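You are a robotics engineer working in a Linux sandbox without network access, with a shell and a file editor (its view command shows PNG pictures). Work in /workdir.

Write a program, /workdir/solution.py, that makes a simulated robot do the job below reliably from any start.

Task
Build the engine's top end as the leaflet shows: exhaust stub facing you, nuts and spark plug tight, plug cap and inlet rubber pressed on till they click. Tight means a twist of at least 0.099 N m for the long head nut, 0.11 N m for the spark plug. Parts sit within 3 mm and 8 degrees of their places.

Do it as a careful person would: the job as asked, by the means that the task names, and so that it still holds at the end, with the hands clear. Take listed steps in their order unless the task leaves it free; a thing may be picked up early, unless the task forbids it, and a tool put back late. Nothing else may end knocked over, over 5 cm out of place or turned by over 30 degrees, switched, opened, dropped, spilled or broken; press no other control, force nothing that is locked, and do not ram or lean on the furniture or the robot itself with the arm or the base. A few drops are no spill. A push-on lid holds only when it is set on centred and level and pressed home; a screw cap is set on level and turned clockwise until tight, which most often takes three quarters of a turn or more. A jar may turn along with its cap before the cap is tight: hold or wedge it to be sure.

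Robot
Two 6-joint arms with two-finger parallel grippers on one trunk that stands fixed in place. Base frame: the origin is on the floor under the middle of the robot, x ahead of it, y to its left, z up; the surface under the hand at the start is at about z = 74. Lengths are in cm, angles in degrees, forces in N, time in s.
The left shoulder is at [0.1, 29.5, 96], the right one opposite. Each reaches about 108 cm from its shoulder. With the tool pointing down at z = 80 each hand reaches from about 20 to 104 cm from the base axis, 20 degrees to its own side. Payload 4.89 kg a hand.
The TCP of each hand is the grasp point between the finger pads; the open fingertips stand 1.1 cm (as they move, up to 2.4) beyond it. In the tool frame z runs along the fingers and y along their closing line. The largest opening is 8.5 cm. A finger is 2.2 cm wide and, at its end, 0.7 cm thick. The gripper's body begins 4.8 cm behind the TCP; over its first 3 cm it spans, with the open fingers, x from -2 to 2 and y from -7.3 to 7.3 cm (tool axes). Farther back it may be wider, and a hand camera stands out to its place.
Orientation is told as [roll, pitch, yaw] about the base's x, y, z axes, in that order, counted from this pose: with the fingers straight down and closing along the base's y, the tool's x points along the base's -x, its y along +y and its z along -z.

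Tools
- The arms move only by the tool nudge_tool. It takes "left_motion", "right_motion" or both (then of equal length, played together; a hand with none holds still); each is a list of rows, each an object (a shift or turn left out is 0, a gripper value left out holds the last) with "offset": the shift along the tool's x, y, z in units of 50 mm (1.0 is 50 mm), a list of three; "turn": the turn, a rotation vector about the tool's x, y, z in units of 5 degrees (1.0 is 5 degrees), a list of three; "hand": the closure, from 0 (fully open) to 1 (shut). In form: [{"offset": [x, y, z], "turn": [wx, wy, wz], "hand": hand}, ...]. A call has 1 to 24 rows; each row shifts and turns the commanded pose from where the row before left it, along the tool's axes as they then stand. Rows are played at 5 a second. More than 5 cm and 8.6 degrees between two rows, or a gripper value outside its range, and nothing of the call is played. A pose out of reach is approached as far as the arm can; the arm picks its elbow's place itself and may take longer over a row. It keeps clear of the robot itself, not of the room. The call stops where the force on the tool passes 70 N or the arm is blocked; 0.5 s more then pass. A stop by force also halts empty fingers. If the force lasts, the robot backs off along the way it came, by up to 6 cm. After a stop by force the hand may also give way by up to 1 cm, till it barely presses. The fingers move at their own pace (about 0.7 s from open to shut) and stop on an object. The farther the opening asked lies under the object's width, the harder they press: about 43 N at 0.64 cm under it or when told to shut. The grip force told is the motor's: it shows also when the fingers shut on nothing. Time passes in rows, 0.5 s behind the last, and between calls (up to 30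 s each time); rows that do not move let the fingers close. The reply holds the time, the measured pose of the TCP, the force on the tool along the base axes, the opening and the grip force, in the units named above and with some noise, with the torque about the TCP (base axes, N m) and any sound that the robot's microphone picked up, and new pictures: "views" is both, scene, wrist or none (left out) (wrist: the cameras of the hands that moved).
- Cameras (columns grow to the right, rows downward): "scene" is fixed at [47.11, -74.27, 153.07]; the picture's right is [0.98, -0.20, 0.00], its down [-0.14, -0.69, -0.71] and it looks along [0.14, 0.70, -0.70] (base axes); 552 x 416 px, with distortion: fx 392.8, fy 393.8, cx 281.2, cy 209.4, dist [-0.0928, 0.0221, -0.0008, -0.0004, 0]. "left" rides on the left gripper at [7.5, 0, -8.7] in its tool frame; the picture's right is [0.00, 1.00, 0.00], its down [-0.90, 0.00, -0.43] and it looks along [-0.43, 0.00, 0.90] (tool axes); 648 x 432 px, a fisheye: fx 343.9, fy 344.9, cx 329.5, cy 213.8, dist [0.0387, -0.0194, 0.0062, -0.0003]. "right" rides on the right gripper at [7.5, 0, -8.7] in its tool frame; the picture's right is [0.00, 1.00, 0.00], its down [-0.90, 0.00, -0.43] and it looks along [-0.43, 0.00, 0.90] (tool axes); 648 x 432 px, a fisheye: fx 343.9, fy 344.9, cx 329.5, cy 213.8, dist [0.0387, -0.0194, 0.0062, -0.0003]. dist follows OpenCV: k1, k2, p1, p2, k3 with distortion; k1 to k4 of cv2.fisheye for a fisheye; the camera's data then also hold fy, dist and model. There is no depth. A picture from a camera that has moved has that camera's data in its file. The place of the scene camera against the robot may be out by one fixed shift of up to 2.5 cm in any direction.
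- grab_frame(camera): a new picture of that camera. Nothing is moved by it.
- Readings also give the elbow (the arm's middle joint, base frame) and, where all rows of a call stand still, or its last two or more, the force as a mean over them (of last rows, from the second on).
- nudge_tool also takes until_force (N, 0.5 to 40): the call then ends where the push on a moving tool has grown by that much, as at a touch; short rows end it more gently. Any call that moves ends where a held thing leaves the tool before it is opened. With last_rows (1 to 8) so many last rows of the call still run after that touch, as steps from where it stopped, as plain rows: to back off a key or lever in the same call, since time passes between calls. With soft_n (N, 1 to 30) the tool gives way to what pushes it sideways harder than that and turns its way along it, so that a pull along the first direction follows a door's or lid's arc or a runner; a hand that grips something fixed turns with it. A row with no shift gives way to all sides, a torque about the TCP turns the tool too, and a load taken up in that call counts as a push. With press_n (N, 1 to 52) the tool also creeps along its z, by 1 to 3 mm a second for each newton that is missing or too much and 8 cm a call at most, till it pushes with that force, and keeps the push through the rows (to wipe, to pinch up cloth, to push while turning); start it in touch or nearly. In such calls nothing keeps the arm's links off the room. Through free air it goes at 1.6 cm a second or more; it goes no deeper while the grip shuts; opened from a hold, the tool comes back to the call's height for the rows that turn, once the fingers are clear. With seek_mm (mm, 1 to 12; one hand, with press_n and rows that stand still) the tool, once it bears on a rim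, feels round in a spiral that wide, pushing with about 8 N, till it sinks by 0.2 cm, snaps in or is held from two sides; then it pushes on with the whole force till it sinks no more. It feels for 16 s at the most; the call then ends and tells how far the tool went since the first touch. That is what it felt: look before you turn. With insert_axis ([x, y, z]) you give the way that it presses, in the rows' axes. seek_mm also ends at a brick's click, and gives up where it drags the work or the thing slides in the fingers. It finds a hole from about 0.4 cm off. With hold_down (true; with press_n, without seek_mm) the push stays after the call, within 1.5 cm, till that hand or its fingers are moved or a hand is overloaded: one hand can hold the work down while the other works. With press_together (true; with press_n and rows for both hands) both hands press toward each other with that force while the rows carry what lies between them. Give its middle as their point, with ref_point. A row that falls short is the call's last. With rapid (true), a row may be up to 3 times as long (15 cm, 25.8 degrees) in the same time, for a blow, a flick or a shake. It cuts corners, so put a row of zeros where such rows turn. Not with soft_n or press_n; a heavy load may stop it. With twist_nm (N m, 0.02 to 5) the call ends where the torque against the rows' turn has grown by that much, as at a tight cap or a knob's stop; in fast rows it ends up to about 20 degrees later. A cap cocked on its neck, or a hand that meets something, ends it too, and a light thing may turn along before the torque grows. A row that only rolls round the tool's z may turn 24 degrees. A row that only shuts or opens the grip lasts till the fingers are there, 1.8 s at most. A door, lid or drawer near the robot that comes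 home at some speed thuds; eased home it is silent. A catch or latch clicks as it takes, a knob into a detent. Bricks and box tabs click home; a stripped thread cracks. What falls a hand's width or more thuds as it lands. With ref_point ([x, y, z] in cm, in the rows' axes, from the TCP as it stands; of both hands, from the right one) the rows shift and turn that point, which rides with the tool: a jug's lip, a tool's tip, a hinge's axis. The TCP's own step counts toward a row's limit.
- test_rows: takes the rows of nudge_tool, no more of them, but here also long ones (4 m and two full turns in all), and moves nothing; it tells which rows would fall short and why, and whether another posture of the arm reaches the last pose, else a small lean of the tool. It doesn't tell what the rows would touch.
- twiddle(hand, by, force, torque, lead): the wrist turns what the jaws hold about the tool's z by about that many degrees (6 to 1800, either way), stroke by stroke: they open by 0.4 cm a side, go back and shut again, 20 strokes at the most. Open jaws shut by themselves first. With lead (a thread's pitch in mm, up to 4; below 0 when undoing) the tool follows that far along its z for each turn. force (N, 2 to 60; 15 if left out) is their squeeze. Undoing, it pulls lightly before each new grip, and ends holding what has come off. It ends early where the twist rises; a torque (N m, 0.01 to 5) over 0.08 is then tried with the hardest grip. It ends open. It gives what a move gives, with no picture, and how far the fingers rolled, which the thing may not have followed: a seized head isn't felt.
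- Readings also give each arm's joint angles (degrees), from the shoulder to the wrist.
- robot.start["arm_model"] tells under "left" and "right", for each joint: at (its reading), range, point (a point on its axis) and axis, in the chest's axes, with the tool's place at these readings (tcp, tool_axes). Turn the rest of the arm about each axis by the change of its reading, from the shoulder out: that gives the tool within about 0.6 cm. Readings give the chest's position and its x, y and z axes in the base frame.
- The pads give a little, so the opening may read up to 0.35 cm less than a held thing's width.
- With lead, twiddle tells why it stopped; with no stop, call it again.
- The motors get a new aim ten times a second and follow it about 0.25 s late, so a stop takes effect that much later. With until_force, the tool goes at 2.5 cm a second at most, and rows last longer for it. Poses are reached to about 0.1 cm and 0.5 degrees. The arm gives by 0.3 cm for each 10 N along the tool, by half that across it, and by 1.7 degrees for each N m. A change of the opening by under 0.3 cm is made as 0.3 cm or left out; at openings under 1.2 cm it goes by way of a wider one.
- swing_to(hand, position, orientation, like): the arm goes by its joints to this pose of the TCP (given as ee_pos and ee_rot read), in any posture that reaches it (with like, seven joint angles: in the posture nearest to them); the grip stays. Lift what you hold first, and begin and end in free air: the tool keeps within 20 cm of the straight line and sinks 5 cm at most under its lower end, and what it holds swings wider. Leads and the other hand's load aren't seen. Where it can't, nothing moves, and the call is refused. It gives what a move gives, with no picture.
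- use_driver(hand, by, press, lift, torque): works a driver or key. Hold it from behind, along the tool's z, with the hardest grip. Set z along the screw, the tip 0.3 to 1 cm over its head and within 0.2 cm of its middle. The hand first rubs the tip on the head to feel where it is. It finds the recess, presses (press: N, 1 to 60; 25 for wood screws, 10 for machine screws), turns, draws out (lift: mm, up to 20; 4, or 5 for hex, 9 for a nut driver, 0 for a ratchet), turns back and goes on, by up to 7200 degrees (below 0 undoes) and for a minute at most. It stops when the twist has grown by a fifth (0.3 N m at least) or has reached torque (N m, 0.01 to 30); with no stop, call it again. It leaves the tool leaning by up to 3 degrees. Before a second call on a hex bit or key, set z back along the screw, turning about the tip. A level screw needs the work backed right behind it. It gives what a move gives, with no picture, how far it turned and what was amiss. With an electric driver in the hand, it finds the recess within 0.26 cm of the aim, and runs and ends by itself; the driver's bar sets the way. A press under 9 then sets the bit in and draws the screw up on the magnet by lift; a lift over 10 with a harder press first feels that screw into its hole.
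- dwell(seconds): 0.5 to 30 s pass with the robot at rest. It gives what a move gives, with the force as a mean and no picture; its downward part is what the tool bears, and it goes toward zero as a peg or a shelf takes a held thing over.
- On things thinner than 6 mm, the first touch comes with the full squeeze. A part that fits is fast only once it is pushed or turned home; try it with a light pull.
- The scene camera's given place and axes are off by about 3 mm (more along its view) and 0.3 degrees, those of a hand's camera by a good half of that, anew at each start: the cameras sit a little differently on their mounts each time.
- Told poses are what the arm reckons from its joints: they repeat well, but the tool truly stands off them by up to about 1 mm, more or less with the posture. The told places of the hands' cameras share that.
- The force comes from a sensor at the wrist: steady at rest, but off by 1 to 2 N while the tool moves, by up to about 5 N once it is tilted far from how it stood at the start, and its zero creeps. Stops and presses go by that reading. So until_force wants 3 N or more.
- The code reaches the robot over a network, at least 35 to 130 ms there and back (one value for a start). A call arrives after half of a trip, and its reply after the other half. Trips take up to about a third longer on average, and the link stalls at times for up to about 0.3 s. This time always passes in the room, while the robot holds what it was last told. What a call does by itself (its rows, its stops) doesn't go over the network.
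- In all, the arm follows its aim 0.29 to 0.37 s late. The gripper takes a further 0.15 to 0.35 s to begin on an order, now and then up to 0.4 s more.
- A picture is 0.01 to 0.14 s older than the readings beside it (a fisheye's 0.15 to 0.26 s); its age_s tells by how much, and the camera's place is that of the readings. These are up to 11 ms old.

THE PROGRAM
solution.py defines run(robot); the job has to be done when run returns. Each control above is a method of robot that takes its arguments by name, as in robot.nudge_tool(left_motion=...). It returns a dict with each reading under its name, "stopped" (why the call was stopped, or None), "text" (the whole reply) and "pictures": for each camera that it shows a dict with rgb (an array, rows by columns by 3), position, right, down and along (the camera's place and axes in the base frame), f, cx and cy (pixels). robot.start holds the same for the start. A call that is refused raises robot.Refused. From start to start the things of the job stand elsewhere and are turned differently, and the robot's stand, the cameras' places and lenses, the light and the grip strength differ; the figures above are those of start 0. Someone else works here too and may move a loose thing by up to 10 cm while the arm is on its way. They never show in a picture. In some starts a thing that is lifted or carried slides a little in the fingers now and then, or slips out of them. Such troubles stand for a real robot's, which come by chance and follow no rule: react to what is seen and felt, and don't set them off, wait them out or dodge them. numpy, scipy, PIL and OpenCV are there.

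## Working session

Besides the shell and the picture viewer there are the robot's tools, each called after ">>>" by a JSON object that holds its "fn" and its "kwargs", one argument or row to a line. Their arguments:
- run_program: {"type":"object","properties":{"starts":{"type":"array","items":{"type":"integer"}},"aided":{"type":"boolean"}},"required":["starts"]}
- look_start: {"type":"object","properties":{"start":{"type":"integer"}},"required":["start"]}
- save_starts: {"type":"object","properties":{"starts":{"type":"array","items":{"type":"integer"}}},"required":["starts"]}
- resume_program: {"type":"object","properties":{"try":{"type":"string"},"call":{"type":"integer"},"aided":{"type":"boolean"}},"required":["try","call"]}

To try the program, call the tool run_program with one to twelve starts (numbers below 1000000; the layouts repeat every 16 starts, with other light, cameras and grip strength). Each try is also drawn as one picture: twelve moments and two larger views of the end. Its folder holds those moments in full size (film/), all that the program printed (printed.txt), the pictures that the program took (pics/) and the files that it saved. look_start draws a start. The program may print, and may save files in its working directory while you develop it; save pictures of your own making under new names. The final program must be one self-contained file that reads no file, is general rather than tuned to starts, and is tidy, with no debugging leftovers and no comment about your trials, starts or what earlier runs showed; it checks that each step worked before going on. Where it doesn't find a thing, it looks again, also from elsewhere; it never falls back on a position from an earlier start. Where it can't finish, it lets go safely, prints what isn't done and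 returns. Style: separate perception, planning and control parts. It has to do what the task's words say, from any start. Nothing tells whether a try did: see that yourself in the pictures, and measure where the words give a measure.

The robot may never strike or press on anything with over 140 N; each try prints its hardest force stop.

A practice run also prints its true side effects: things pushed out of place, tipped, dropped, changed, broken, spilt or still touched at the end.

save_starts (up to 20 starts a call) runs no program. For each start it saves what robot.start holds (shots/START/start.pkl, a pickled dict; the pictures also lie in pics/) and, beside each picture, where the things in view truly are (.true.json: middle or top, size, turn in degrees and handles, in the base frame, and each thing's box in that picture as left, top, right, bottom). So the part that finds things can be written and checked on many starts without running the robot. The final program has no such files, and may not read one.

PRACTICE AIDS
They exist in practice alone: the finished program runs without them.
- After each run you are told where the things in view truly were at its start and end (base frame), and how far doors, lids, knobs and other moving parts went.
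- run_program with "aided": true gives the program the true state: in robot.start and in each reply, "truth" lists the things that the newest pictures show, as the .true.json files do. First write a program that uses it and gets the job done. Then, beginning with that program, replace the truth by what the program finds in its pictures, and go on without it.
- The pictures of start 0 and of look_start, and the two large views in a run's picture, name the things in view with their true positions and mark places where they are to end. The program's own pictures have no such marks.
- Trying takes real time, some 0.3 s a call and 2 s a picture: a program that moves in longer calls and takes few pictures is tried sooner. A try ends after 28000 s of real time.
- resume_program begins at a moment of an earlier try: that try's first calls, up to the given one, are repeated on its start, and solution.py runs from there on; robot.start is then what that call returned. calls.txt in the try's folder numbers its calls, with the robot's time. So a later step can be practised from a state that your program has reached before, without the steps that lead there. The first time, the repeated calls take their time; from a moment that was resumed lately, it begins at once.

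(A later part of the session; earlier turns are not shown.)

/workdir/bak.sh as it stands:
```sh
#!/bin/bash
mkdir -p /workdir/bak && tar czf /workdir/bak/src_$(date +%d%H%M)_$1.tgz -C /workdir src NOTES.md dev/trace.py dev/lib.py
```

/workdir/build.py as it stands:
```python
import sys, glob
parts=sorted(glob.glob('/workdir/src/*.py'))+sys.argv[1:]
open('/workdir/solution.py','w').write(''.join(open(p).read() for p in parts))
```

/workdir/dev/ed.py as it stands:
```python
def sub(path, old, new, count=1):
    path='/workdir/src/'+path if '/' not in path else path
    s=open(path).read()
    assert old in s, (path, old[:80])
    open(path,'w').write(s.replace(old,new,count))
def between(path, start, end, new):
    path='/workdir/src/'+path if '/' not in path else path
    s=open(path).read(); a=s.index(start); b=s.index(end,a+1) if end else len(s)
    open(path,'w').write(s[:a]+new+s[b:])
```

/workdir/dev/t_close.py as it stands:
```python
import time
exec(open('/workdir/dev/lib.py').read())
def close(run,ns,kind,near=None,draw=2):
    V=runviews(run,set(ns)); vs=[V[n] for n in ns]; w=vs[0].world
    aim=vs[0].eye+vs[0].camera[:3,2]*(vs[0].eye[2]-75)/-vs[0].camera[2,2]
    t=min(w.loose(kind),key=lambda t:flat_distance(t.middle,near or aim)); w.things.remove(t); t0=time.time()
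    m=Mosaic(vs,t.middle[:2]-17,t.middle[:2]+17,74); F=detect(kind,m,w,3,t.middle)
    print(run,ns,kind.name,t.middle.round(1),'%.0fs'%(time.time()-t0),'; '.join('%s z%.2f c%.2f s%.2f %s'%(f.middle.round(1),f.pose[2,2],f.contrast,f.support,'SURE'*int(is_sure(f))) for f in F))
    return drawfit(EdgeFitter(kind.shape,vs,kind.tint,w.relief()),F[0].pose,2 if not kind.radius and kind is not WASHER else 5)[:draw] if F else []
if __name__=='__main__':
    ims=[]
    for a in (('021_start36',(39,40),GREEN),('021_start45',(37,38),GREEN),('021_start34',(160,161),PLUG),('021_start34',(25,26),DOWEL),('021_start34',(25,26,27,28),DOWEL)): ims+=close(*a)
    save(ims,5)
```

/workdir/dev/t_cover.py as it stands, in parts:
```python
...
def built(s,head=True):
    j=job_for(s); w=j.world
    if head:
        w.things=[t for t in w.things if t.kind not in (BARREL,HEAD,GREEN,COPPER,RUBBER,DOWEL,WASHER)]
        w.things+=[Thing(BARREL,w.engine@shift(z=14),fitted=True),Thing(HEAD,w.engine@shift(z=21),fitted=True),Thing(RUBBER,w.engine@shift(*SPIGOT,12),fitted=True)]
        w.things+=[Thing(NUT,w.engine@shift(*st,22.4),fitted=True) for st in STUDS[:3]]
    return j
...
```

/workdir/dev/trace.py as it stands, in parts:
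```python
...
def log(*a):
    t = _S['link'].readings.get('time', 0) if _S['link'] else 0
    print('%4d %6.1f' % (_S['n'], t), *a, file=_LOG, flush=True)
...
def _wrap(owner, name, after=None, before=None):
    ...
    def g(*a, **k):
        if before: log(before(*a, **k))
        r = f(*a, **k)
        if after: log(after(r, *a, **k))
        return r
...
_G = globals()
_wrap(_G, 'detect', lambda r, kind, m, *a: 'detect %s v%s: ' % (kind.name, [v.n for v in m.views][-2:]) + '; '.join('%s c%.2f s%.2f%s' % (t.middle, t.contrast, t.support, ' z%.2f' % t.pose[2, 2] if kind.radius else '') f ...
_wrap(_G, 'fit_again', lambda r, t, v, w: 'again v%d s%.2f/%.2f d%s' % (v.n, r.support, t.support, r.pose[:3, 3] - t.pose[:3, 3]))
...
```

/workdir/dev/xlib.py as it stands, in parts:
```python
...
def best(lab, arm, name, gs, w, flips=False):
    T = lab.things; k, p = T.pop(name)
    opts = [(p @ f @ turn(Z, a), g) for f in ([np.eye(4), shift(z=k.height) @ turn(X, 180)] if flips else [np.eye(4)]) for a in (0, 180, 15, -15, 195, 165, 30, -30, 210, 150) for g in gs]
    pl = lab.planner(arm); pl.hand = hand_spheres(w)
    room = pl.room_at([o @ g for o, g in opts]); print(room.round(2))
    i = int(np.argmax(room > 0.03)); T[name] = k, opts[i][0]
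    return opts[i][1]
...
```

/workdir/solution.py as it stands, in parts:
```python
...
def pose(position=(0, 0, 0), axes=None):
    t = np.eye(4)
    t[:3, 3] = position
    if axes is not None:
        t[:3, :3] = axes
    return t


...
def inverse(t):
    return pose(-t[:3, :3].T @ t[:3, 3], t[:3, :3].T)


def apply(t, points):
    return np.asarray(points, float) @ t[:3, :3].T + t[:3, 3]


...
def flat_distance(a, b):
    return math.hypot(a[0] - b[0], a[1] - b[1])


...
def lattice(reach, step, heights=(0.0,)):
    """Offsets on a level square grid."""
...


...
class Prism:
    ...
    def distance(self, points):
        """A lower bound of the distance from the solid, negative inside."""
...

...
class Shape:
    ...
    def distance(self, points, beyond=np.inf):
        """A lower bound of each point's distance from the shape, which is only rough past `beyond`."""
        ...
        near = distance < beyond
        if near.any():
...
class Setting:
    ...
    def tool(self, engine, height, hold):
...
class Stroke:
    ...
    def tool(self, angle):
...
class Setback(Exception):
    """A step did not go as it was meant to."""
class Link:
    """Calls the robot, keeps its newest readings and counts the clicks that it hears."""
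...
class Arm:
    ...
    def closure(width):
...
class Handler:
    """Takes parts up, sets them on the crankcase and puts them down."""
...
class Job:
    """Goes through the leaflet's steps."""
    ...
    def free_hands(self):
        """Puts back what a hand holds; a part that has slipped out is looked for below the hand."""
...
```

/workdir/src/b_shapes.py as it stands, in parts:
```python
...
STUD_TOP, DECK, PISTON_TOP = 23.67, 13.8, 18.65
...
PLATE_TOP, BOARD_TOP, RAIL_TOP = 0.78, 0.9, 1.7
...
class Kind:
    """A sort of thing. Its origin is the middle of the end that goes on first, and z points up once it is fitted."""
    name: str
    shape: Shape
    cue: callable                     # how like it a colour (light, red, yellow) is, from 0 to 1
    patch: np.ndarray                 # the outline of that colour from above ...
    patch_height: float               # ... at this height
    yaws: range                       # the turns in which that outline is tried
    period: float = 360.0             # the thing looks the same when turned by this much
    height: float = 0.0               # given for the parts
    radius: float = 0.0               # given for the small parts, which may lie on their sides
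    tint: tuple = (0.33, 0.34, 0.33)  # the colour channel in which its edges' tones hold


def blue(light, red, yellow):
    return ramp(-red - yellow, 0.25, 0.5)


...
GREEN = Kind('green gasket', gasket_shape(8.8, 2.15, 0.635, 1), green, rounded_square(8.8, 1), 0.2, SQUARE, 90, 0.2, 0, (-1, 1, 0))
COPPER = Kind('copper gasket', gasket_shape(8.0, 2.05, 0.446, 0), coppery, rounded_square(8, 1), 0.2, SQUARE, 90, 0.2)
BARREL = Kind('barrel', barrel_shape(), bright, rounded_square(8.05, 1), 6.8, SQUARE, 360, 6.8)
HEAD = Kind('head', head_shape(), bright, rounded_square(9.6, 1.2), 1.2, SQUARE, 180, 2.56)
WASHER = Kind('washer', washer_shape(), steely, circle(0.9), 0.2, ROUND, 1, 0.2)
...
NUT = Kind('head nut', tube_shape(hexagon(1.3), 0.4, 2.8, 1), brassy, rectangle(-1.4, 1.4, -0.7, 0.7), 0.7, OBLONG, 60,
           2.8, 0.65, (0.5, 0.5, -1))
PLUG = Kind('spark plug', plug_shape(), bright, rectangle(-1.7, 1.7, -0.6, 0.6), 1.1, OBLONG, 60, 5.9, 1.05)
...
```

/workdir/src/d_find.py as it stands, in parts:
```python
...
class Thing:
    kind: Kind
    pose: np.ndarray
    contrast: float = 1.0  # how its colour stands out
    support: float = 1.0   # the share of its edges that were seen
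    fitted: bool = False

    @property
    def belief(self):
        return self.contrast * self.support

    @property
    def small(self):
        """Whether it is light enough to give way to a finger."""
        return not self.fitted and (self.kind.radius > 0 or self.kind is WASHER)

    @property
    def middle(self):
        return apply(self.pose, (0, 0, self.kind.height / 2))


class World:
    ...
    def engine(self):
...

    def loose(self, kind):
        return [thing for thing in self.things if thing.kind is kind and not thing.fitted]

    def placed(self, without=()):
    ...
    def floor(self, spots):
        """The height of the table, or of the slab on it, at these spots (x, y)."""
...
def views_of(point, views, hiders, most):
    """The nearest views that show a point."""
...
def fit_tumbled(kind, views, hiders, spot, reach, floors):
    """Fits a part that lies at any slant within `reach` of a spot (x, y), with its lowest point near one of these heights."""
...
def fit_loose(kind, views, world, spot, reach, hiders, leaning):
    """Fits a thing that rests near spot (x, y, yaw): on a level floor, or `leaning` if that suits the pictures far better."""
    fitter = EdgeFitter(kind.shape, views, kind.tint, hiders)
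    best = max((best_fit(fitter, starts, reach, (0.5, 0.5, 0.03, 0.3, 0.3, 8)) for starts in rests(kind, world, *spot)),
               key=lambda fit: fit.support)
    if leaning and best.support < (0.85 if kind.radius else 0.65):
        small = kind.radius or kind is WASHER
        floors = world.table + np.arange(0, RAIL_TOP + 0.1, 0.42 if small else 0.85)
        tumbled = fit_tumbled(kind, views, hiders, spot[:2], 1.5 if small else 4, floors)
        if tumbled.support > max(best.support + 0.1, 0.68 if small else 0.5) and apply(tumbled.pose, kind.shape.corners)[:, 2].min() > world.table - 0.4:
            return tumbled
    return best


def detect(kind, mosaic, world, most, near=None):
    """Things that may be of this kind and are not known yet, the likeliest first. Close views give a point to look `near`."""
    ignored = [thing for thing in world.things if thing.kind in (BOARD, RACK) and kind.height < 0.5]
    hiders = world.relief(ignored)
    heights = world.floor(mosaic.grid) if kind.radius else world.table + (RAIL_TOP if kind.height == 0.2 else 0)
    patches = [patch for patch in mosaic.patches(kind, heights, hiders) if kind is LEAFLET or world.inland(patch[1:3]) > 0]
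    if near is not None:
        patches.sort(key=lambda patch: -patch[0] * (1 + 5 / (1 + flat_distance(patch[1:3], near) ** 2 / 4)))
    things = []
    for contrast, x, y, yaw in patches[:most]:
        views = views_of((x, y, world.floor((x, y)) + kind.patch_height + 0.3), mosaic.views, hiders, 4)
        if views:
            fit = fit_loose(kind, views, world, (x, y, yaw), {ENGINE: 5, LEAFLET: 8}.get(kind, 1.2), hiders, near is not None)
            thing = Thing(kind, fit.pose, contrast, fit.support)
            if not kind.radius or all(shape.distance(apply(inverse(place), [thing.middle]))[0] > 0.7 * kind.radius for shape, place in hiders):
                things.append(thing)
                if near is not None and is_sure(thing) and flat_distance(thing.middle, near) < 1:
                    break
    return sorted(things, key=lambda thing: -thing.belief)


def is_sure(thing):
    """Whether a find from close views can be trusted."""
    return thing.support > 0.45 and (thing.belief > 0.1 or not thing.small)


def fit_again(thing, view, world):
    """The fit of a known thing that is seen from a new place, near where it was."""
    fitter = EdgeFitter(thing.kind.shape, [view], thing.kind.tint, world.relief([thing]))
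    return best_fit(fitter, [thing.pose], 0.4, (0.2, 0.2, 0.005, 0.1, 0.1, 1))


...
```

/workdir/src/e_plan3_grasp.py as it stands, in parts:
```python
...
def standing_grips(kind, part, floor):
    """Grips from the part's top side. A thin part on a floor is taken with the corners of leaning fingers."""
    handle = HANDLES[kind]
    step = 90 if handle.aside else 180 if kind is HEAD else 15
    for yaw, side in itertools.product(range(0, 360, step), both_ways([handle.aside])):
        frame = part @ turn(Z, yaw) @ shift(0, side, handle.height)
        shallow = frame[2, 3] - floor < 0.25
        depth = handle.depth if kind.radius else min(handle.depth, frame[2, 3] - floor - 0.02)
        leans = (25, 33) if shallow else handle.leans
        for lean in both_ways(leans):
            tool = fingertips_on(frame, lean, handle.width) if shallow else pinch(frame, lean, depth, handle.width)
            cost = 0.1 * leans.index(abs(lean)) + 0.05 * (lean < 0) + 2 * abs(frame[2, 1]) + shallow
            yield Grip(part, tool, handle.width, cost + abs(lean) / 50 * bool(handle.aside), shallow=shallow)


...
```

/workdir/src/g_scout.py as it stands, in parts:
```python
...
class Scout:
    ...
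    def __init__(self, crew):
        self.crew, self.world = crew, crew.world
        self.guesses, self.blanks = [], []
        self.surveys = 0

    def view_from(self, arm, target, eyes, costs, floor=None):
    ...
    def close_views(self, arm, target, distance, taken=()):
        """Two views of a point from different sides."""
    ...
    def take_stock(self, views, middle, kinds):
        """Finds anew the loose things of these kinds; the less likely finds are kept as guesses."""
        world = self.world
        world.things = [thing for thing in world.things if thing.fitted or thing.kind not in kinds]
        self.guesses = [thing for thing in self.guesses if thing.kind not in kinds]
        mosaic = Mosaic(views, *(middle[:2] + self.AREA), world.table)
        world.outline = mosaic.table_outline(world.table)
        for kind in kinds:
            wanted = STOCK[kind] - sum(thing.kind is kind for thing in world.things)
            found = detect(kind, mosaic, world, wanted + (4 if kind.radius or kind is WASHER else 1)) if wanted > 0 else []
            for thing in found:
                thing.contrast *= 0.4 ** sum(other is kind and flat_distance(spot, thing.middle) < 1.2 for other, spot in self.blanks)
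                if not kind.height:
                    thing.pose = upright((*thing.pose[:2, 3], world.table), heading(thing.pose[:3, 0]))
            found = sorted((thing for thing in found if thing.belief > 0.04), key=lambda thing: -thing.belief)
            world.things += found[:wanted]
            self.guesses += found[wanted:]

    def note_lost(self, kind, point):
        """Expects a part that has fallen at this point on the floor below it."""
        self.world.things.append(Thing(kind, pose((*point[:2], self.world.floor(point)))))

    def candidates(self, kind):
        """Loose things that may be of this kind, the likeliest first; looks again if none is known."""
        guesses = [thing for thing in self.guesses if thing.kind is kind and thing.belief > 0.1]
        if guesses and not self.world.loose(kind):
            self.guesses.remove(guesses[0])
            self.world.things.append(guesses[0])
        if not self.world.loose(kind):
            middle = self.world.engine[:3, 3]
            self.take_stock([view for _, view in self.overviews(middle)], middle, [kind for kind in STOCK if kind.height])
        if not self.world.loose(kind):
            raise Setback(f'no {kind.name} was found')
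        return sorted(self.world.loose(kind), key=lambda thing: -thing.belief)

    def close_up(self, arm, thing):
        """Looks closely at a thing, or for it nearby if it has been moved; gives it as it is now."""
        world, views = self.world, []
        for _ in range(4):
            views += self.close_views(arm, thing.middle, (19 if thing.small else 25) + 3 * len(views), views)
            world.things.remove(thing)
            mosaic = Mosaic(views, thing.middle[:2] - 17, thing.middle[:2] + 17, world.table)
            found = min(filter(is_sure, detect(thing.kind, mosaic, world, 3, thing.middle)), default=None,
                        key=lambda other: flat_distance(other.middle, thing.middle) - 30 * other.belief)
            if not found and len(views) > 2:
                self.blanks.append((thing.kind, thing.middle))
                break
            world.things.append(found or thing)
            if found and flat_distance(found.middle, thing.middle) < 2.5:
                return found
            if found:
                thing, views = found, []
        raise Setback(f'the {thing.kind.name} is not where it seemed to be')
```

View /workdir/v/a.png

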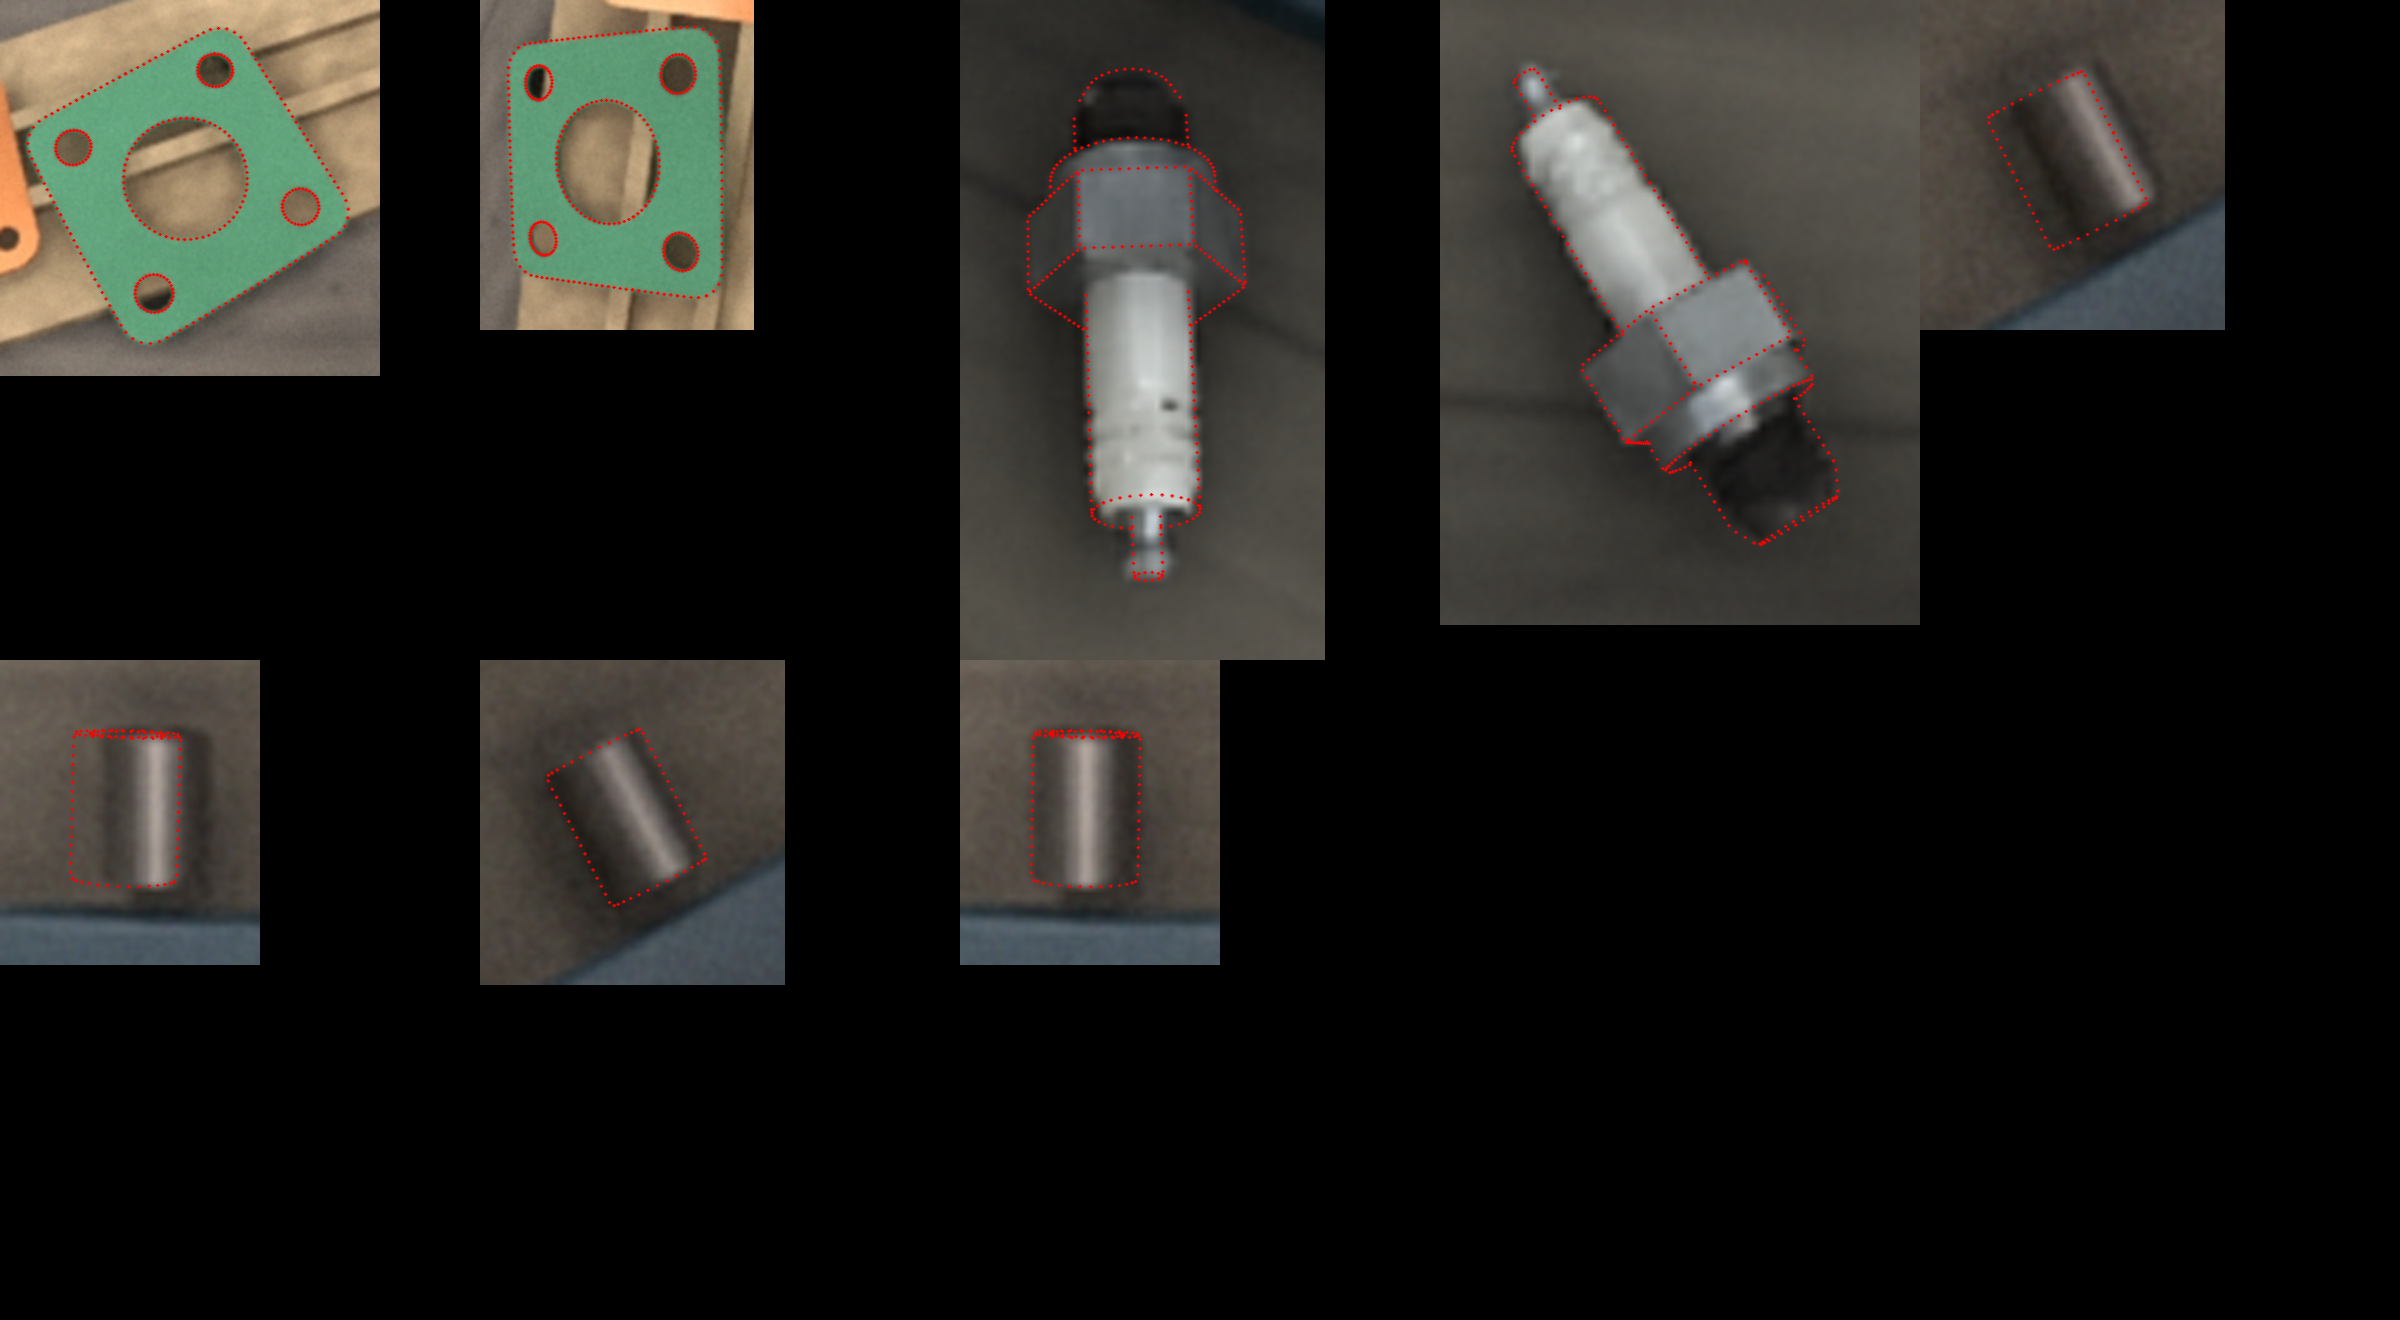

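```bash
cd /workdir && cat > /tmp/e12.py <<'E'
exec(open('/workdir/dev/ed.py').read())
D='d_find.py'; S='g_scout.py'
sub(D,"""        views = views_of((x, y, world.floor((x, y)) + kind.patch_height + 0.3), mosaic.views, hiders, 4)
        if views:
""","""        views = views_of((x, y, world.floor((x, y)) + kind.patch_height + 0.3), mosaic.views, hiders if kind.little else [], 4)
        if views:
""")
sub(D,"""        small = kind.radius or kind is WASHER
        floors = world.table + np.arange(0, RAIL_TOP + 0.1, 0.42 if small else 0.85)
        tumbled = fit_tumbled(kind, views, hiders, spot[:2], 1.5 if small else 4, floors)
        if tumbled.support > max(best.support + 0.1, 0.68 if small else 0.5) and apply(tumbled.pose, kind.shape.corners)[:, 2].min() > world.table - 0.4:
            return tumbled
""","""        floors = world.table + np.arange(0, RAIL_TOP + 0.1, 0.42 if kind.little else 0.85)
        tumbled = fit_tumbled(kind, views, hiders, spot[:2], 1.5 if kind.little else 4, floors)
        sunk = apply(tumbled.pose, kind.shape.corners)[:, 2].min() < world.table - 0.4
        if tumbled.support > max(best.support + 0.1, 0.68 if kind.little else 0.5) and not sunk:
            return tumbled
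""")
sub(D,"return not self.fitted and (self.kind.radius > 0 or self.kind is WASHER)","return self.kind.little and not self.fitted")
sub(D,"""            if not kind.radius or all(shape.distance(apply(inverse(place), [thing.middle]))[0] > 0.7 * kind.radius for shape, place in hiders):
""","""            if is_apart(thing, hiders):
""")
sub(D,"def detect(kind, mosaic","""def is_apart(thing, placed):
    \"\"\"Whether a rod keeps out of these (shape, pose) pairs, as a real one must.\"\"\"
    radius = thing.kind.radius
    return not radius or all(shape.distance(apply(inverse(place), [thing.middle]))[0] > 0.7 * radius for shape, place in placed)


def detect(kind, mosaic""")
between(D,"def is_sure","def fit_again",'''def detect_aloft(kind, views, world):
    """The part of this kind that has stayed on top of the engine, or None."""
    floors = world.table + (np.array(world.ledges) if kind.little else np.arange(min(world.ledges), STUD_TOP + 1))
    fits = [fit_tumbled(kind, views, world.placed(), spot[:2], 2.0, floors) for spot in apply(world.engine, lattice(3.6, 3.6))]
    things = [Thing(kind, fit.pose, 0.5, fit.support) for fit in fits if fit.support > 0.6]
    return max((thing for thing in things if is_apart(thing, world.placed())), key=lambda thing: thing.support, default=None)


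def is_sure(thing):
    """Whether a find from close views can be trusted."""
    return thing.support > 0.45 and (thing.belief > 0.1 or not thing.small) or thing.support > 0.6 and thing.belief > 0.05


''')
sub(D,"""    def loose(self, kind):""","""    @property
    def ledges(self):
        \"\"\"The heights above the table at which a part may stay on the engine, as far as that is built.\"\"\"
        kinds = [thing.kind for thing in self.things if thing.fitted]
        return (22.2, 22.85, 23.55) if HEAD in kinds else (20.8, 21.3) if BARREL in kinds else (DECK, PISTON_TOP)

    def loose(self, kind):""")
sub('b_shapes.py',"""  # the colour channel in which its edges' tones hold
""","""  # the colour channel in which its edges' tones hold

    @property
    def little(self):
        return np.ptp(self.shape.box, axis=0).max() < 7
""")
sub(S,"wanted + (4 if kind.radius or kind is WASHER else 1)","wanted + (4 if kind.little else 1)")
between(S,"    def note_lost","    def candidates",'''    def note_lost(self, kind, point):
        """Expects a part that has fallen from this point on the floor below it, or on the engine."""
        self.world.things.append(Thing(kind, pose((*point[:2], self.world.floor(point)))))
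        self.maybe_aloft = flat_distance(point, self.world.engine[:3, 3]) < 14

    def search_engine(self, kind):
        """Looks whether a part has stayed on top of the engine; gives it or None."""
        top = apply(self.world.engine, (0, 0, max(self.world.ledges)))
        arm = min(self.crew.arms, key=lambda arm: flat_distance(arm.kinematics.points[0], top))
        views = self.close_views(arm, top, 22)
        thing = detect_aloft(kind, views + self.close_views(arm, top, 22, views), self.world)
        if thing:
            self.world.things.append(thing)
        return thing

''')
sub(S,"        self.surveys = 0\n","        self.surveys, self.maybe_aloft = 0, False\n")
sub(S,"""        guesses = [thing for thing in self.guesses if thing.kind is kind and thing.belief > 0.1]
""","""        if self.maybe_aloft and not self.world.loose(kind):
            self.maybe_aloft = False
            self.search_engine(kind)
        guesses = [thing for thing in self.guesses if thing.kind is kind and thing.belief > 0.1]
""")
sub(S,"""        world, views = self.world, []
        for _ in range(4):
""","""        world, views = self.world, []
        if thing.middle[2] > world.table + 10:
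            world.things.remove(thing)
            thing = self.search_engine(thing.kind)
            if thing:
                return thing
            raise Setback('the part is no longer on the engine')
        for _ in range(4):
""")
E
python3 /tmp/e12.py; cat > dev/chaos.py <<'E'


# ---- dev only: lets parts fall on purpose, to practise getting them back
import random
CHAOS = {'p': 0.5, 'armed': False, 'rng': None, 'kind': None}
TRUE = {'green gasket': 'green', 'copper gasket': 'copper', 'barrel': 'barrel', 'head': 'cylinder head', 'dowel': 'dowel', 'washer': 'washer', 'head nut': 'nut', 'spark plug': 'spark', 'plug cap': 'cap', 'inlet rubber': 'rubber'}
_call3 = Link.call
def call3(self, name, **kw):
    r = _call3(self, name, **kw)
    if r.get('truth') and CHAOS['kind'] and name == 'grab_frame':
        T = r['truth']['things'] if isinstance(r['truth'], dict) else r['truth']
        s = '; '.join('%s t%s' % (t['centre'], t.get('tilt', 0)) for t in T if TRUE[CHAOS['kind'].name] in t['name'] and tuple(t['centre']) not in CHAOS['seen'])
        CHAOS['seen'] |= {tuple(t['centre']) for t in T}
        if s and not any(a.load for a in _S['job'].crew.arms): log('TRUE', s)
    return r
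CHAOS['seen'] = set()
Link.call = call3
_play = Arm.play
def play(self, rows, **options):
    if CHAOS['armed'] and CHAOS.get('following') and self.load and len(rows) > 6:
        CHAOS['armed'] = False
        k = CHAOS['rng'].randint(2, len(rows) - 1)
        rows = [dict(r) for r in rows[:k]]; rows[max(k - 3, 0)]['hand'] = self.closure(self.width + 1.0)
        _play(self, rows); r = _play(self, [{'hand': 1.0}, {}])
        log('DROP', self.load.kind.name, self.tool[:3, 3], 'rel', apply(inverse(_S['job'].world.engine), self.tool[:3, 3]))
        return dict(r, stopped='dropped on purpose')
    return _play(self, rows, **options)
Arm.play = play
_aim = Handler.aim_at
def aim_at(self, arm, place):
    CHAOS['following'] = True
    try: return _aim(self, arm, place)
    finally: CHAOS['following'] = False
Handler.aim_at = aim_at
_install = Job.install
def install(self, place):
    CHAOS['rng'] = CHAOS['rng'] or random.Random(int(1000 * self.world.engine[0, 3]))
    CHAOS['armed'] = CHAOS['rng'].random() < {GREEN: .8, COPPER: .8, WASHER: .5, NUT: .3, BARREL: .5, HEAD: .5}.get(place.kind, CHAOS['p']); CHAOS['kind'] = place.kind
    dropped = CHAOS['armed']
    try:
        _install(self, place); log('RESULT', place.kind.name, 'dropped' if dropped else '', 'ok')
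    except Exception as e:
        log('RESULT', place.kind.name, 'dropped' if dropped else '', 'FAILED', e if isinstance(e, Setback) else traceback.format_exc())
        if place.kind in (BARREL, HEAD, PLUG): raise
        self.free_hands()
Job.install = install
_persist = Job.persist
def persist(self, attempts, step):
    with contextlib.redirect_stdout(None): return _persist(self, min(attempts, 6), step)
Job.persist = persist
E
cat >> dev/trace.py <<'E'
_wrap(_G, 'detect_aloft', lambda r, k, vs, w: 'aloft %s v%s: %s' % (k.name, [v.n for v in vs], r and '%s z%.2f s%.2f' % (r.middle, r.pose[2, 2], r.support)))
_wrap(Handler, 'shove', lambda r, h, t: 'shoved to %s' % t.middle, lambda h, t: '-- shove %s' % t.middle)
_wrap(Handler, 'pick', before=lambda h, a, t, g: '-- pick %s z%.2f%s' % (t.middle, t.pose[2, 2], ' shallow' * int(g[0].shallow)))
E
sed -i "s/' z%.2f' % t.pose\[2, 2\] if kind.radius else ''/' z%.2f' % t.pose[2, 2] if kind.height else ''/" dev/trace.py
python3 build.py dev/trace.py dev/chaos.py && python3 -m pyflakes solution.py 2>&1 | head; OMP_NUM_THREADS=1 python3 dev/t_close.py; OMP_NUM_THREADS=1 python3 dev/t_plan.py 5 | cut -c1-250
```

```text
python3.13: No module named pyflakes
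021_start36 (39, 40) green gasket [76.4 18.4 75. ] 6s [70.5 15.9 77.5] z0.59 c0.46 s0.68 SURE
021_start45 (37, 38) green gasket [92.  20.9 75. ] 5s [90.6 23.4 75.7] z0.98 c0.57 s0.95 SURE
021_start34 (160, 161) spark plug [85.6  9.2 75. ] 5s [85.5  9.1 75. ] z-0.00 c0.50 s0.68 SURE
021_start34 (25, 26) dowel [67.  -6.7 74.6] 4s [67.1 -7.  74.6] z0.00 c0.14 s0.50 
021_start34 (25, 26, 27, 28) dowel [67.  -6.7 74.6] 4s [67.1 -6.7 74.6] z-0.00 c0.12 s0.66 SURE
5 27s inlet :r0.3/15+r0.4 dowel:l1.0/31+l0.8 dowel:r1.3/24+r1.3 green :l1.3/25 barrel:l0.5/9 copper:l1.3/0 head:l0.3/19 washer:r1.3/13 washer:r2.0/26 washer:r2.4/26 washer:r1.1/14 head n:r0.2/29+l0.3/0/120 head n:r1.8/24 INDIRECT+r1.7/29/90 head n:r0
```

```bash
cd /workdir && sed -i 's|cost + abs(lean) / 50 \* bool(handle.aside)|cost + abs(lean) / 30 * bool(handle.aside)|' src/e_plan3_grasp.py && cat > dev/lint.py <<'E'
import ast, builtins, symtable, sys, collections, re
src=open('/workdir/solution.py').read(); tree=ast.parse(src); top=symtable.symtable(src,'s','exec')
G={s.get_name() for s in top.get_symbols() if s.is_assigned() or s.is_imported() or s.is_namespace()}|set(dir(builtins))
def walk(t):
    for s in t.get_symbols():
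        if s.is_global() and s.is_referenced() and s.get_name() not in G: print('undefined',s.get_name(),'in',t.get_name())
        if t.get_type()=='function' and s.is_local() and not s.is_referenced() and not s.is_parameter() and s.get_name()!='_' and not any(s.get_name() in c.get_identifiers() for c in t.get_children()): print('unused local',s.get_name(),'in',t.get_name())
    for c in t.get_children(): walk(c)
walk(top)
words=collections.Counter(re.findall(r'\w+',src))
for n in ast.walk(tree):
    if isinstance(n,(ast.FunctionDef,ast.ClassDef)) and words[n.name]==1 and not n.name.startswith('__'): print('unused def',n.name)
    if isinstance(n,ast.Attribute) and words[n.attr]==1 and isinstance(n.value,(ast.Name,ast.Attribute)) and ast.unparse(n.value).split('.')[0] in('self','arm','world','thing','kind','grip','load','place'): print('lone attr',ast.unparse(n))
for s in top.get_symbols():
    if (s.is_assigned() or s.is_imported()) and words[s.get_name()]==1 and s.get_name()!='run': print('unused',s.get_name())
print('lines',src.count('\n'),'longest',max(map(len,src.split('\n'))))
E
python3 build.py && python3 dev/lint.py; python3 build.py dev/trace.py dev/chaos.py; ./bak.sh recovery1
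```

```text
unused local around in patches
unused local alike in rests
unused local ends in rests
unused local middle in wobbles
unused local floors in detect_aloft
unused local pads in fit_held
unused local down in fit_held
unused local elbow in __init__
unused local forearm_end in __init__
unused local knuckle in __init__
unused local inward in detours
unused local rim in vantages
unused local span in clear_grips
unused local track in escapes
unused local free in escapes
unused local width in seated_grips
unused local top in seated_grips
unused local top in pushes_for
unused def on_level
lone attr self.robot.Refused
lone attr self.readings.update
lone attr kind.yaws.stop
lone attr self.steps.pop
lines 2386 longest 139
```

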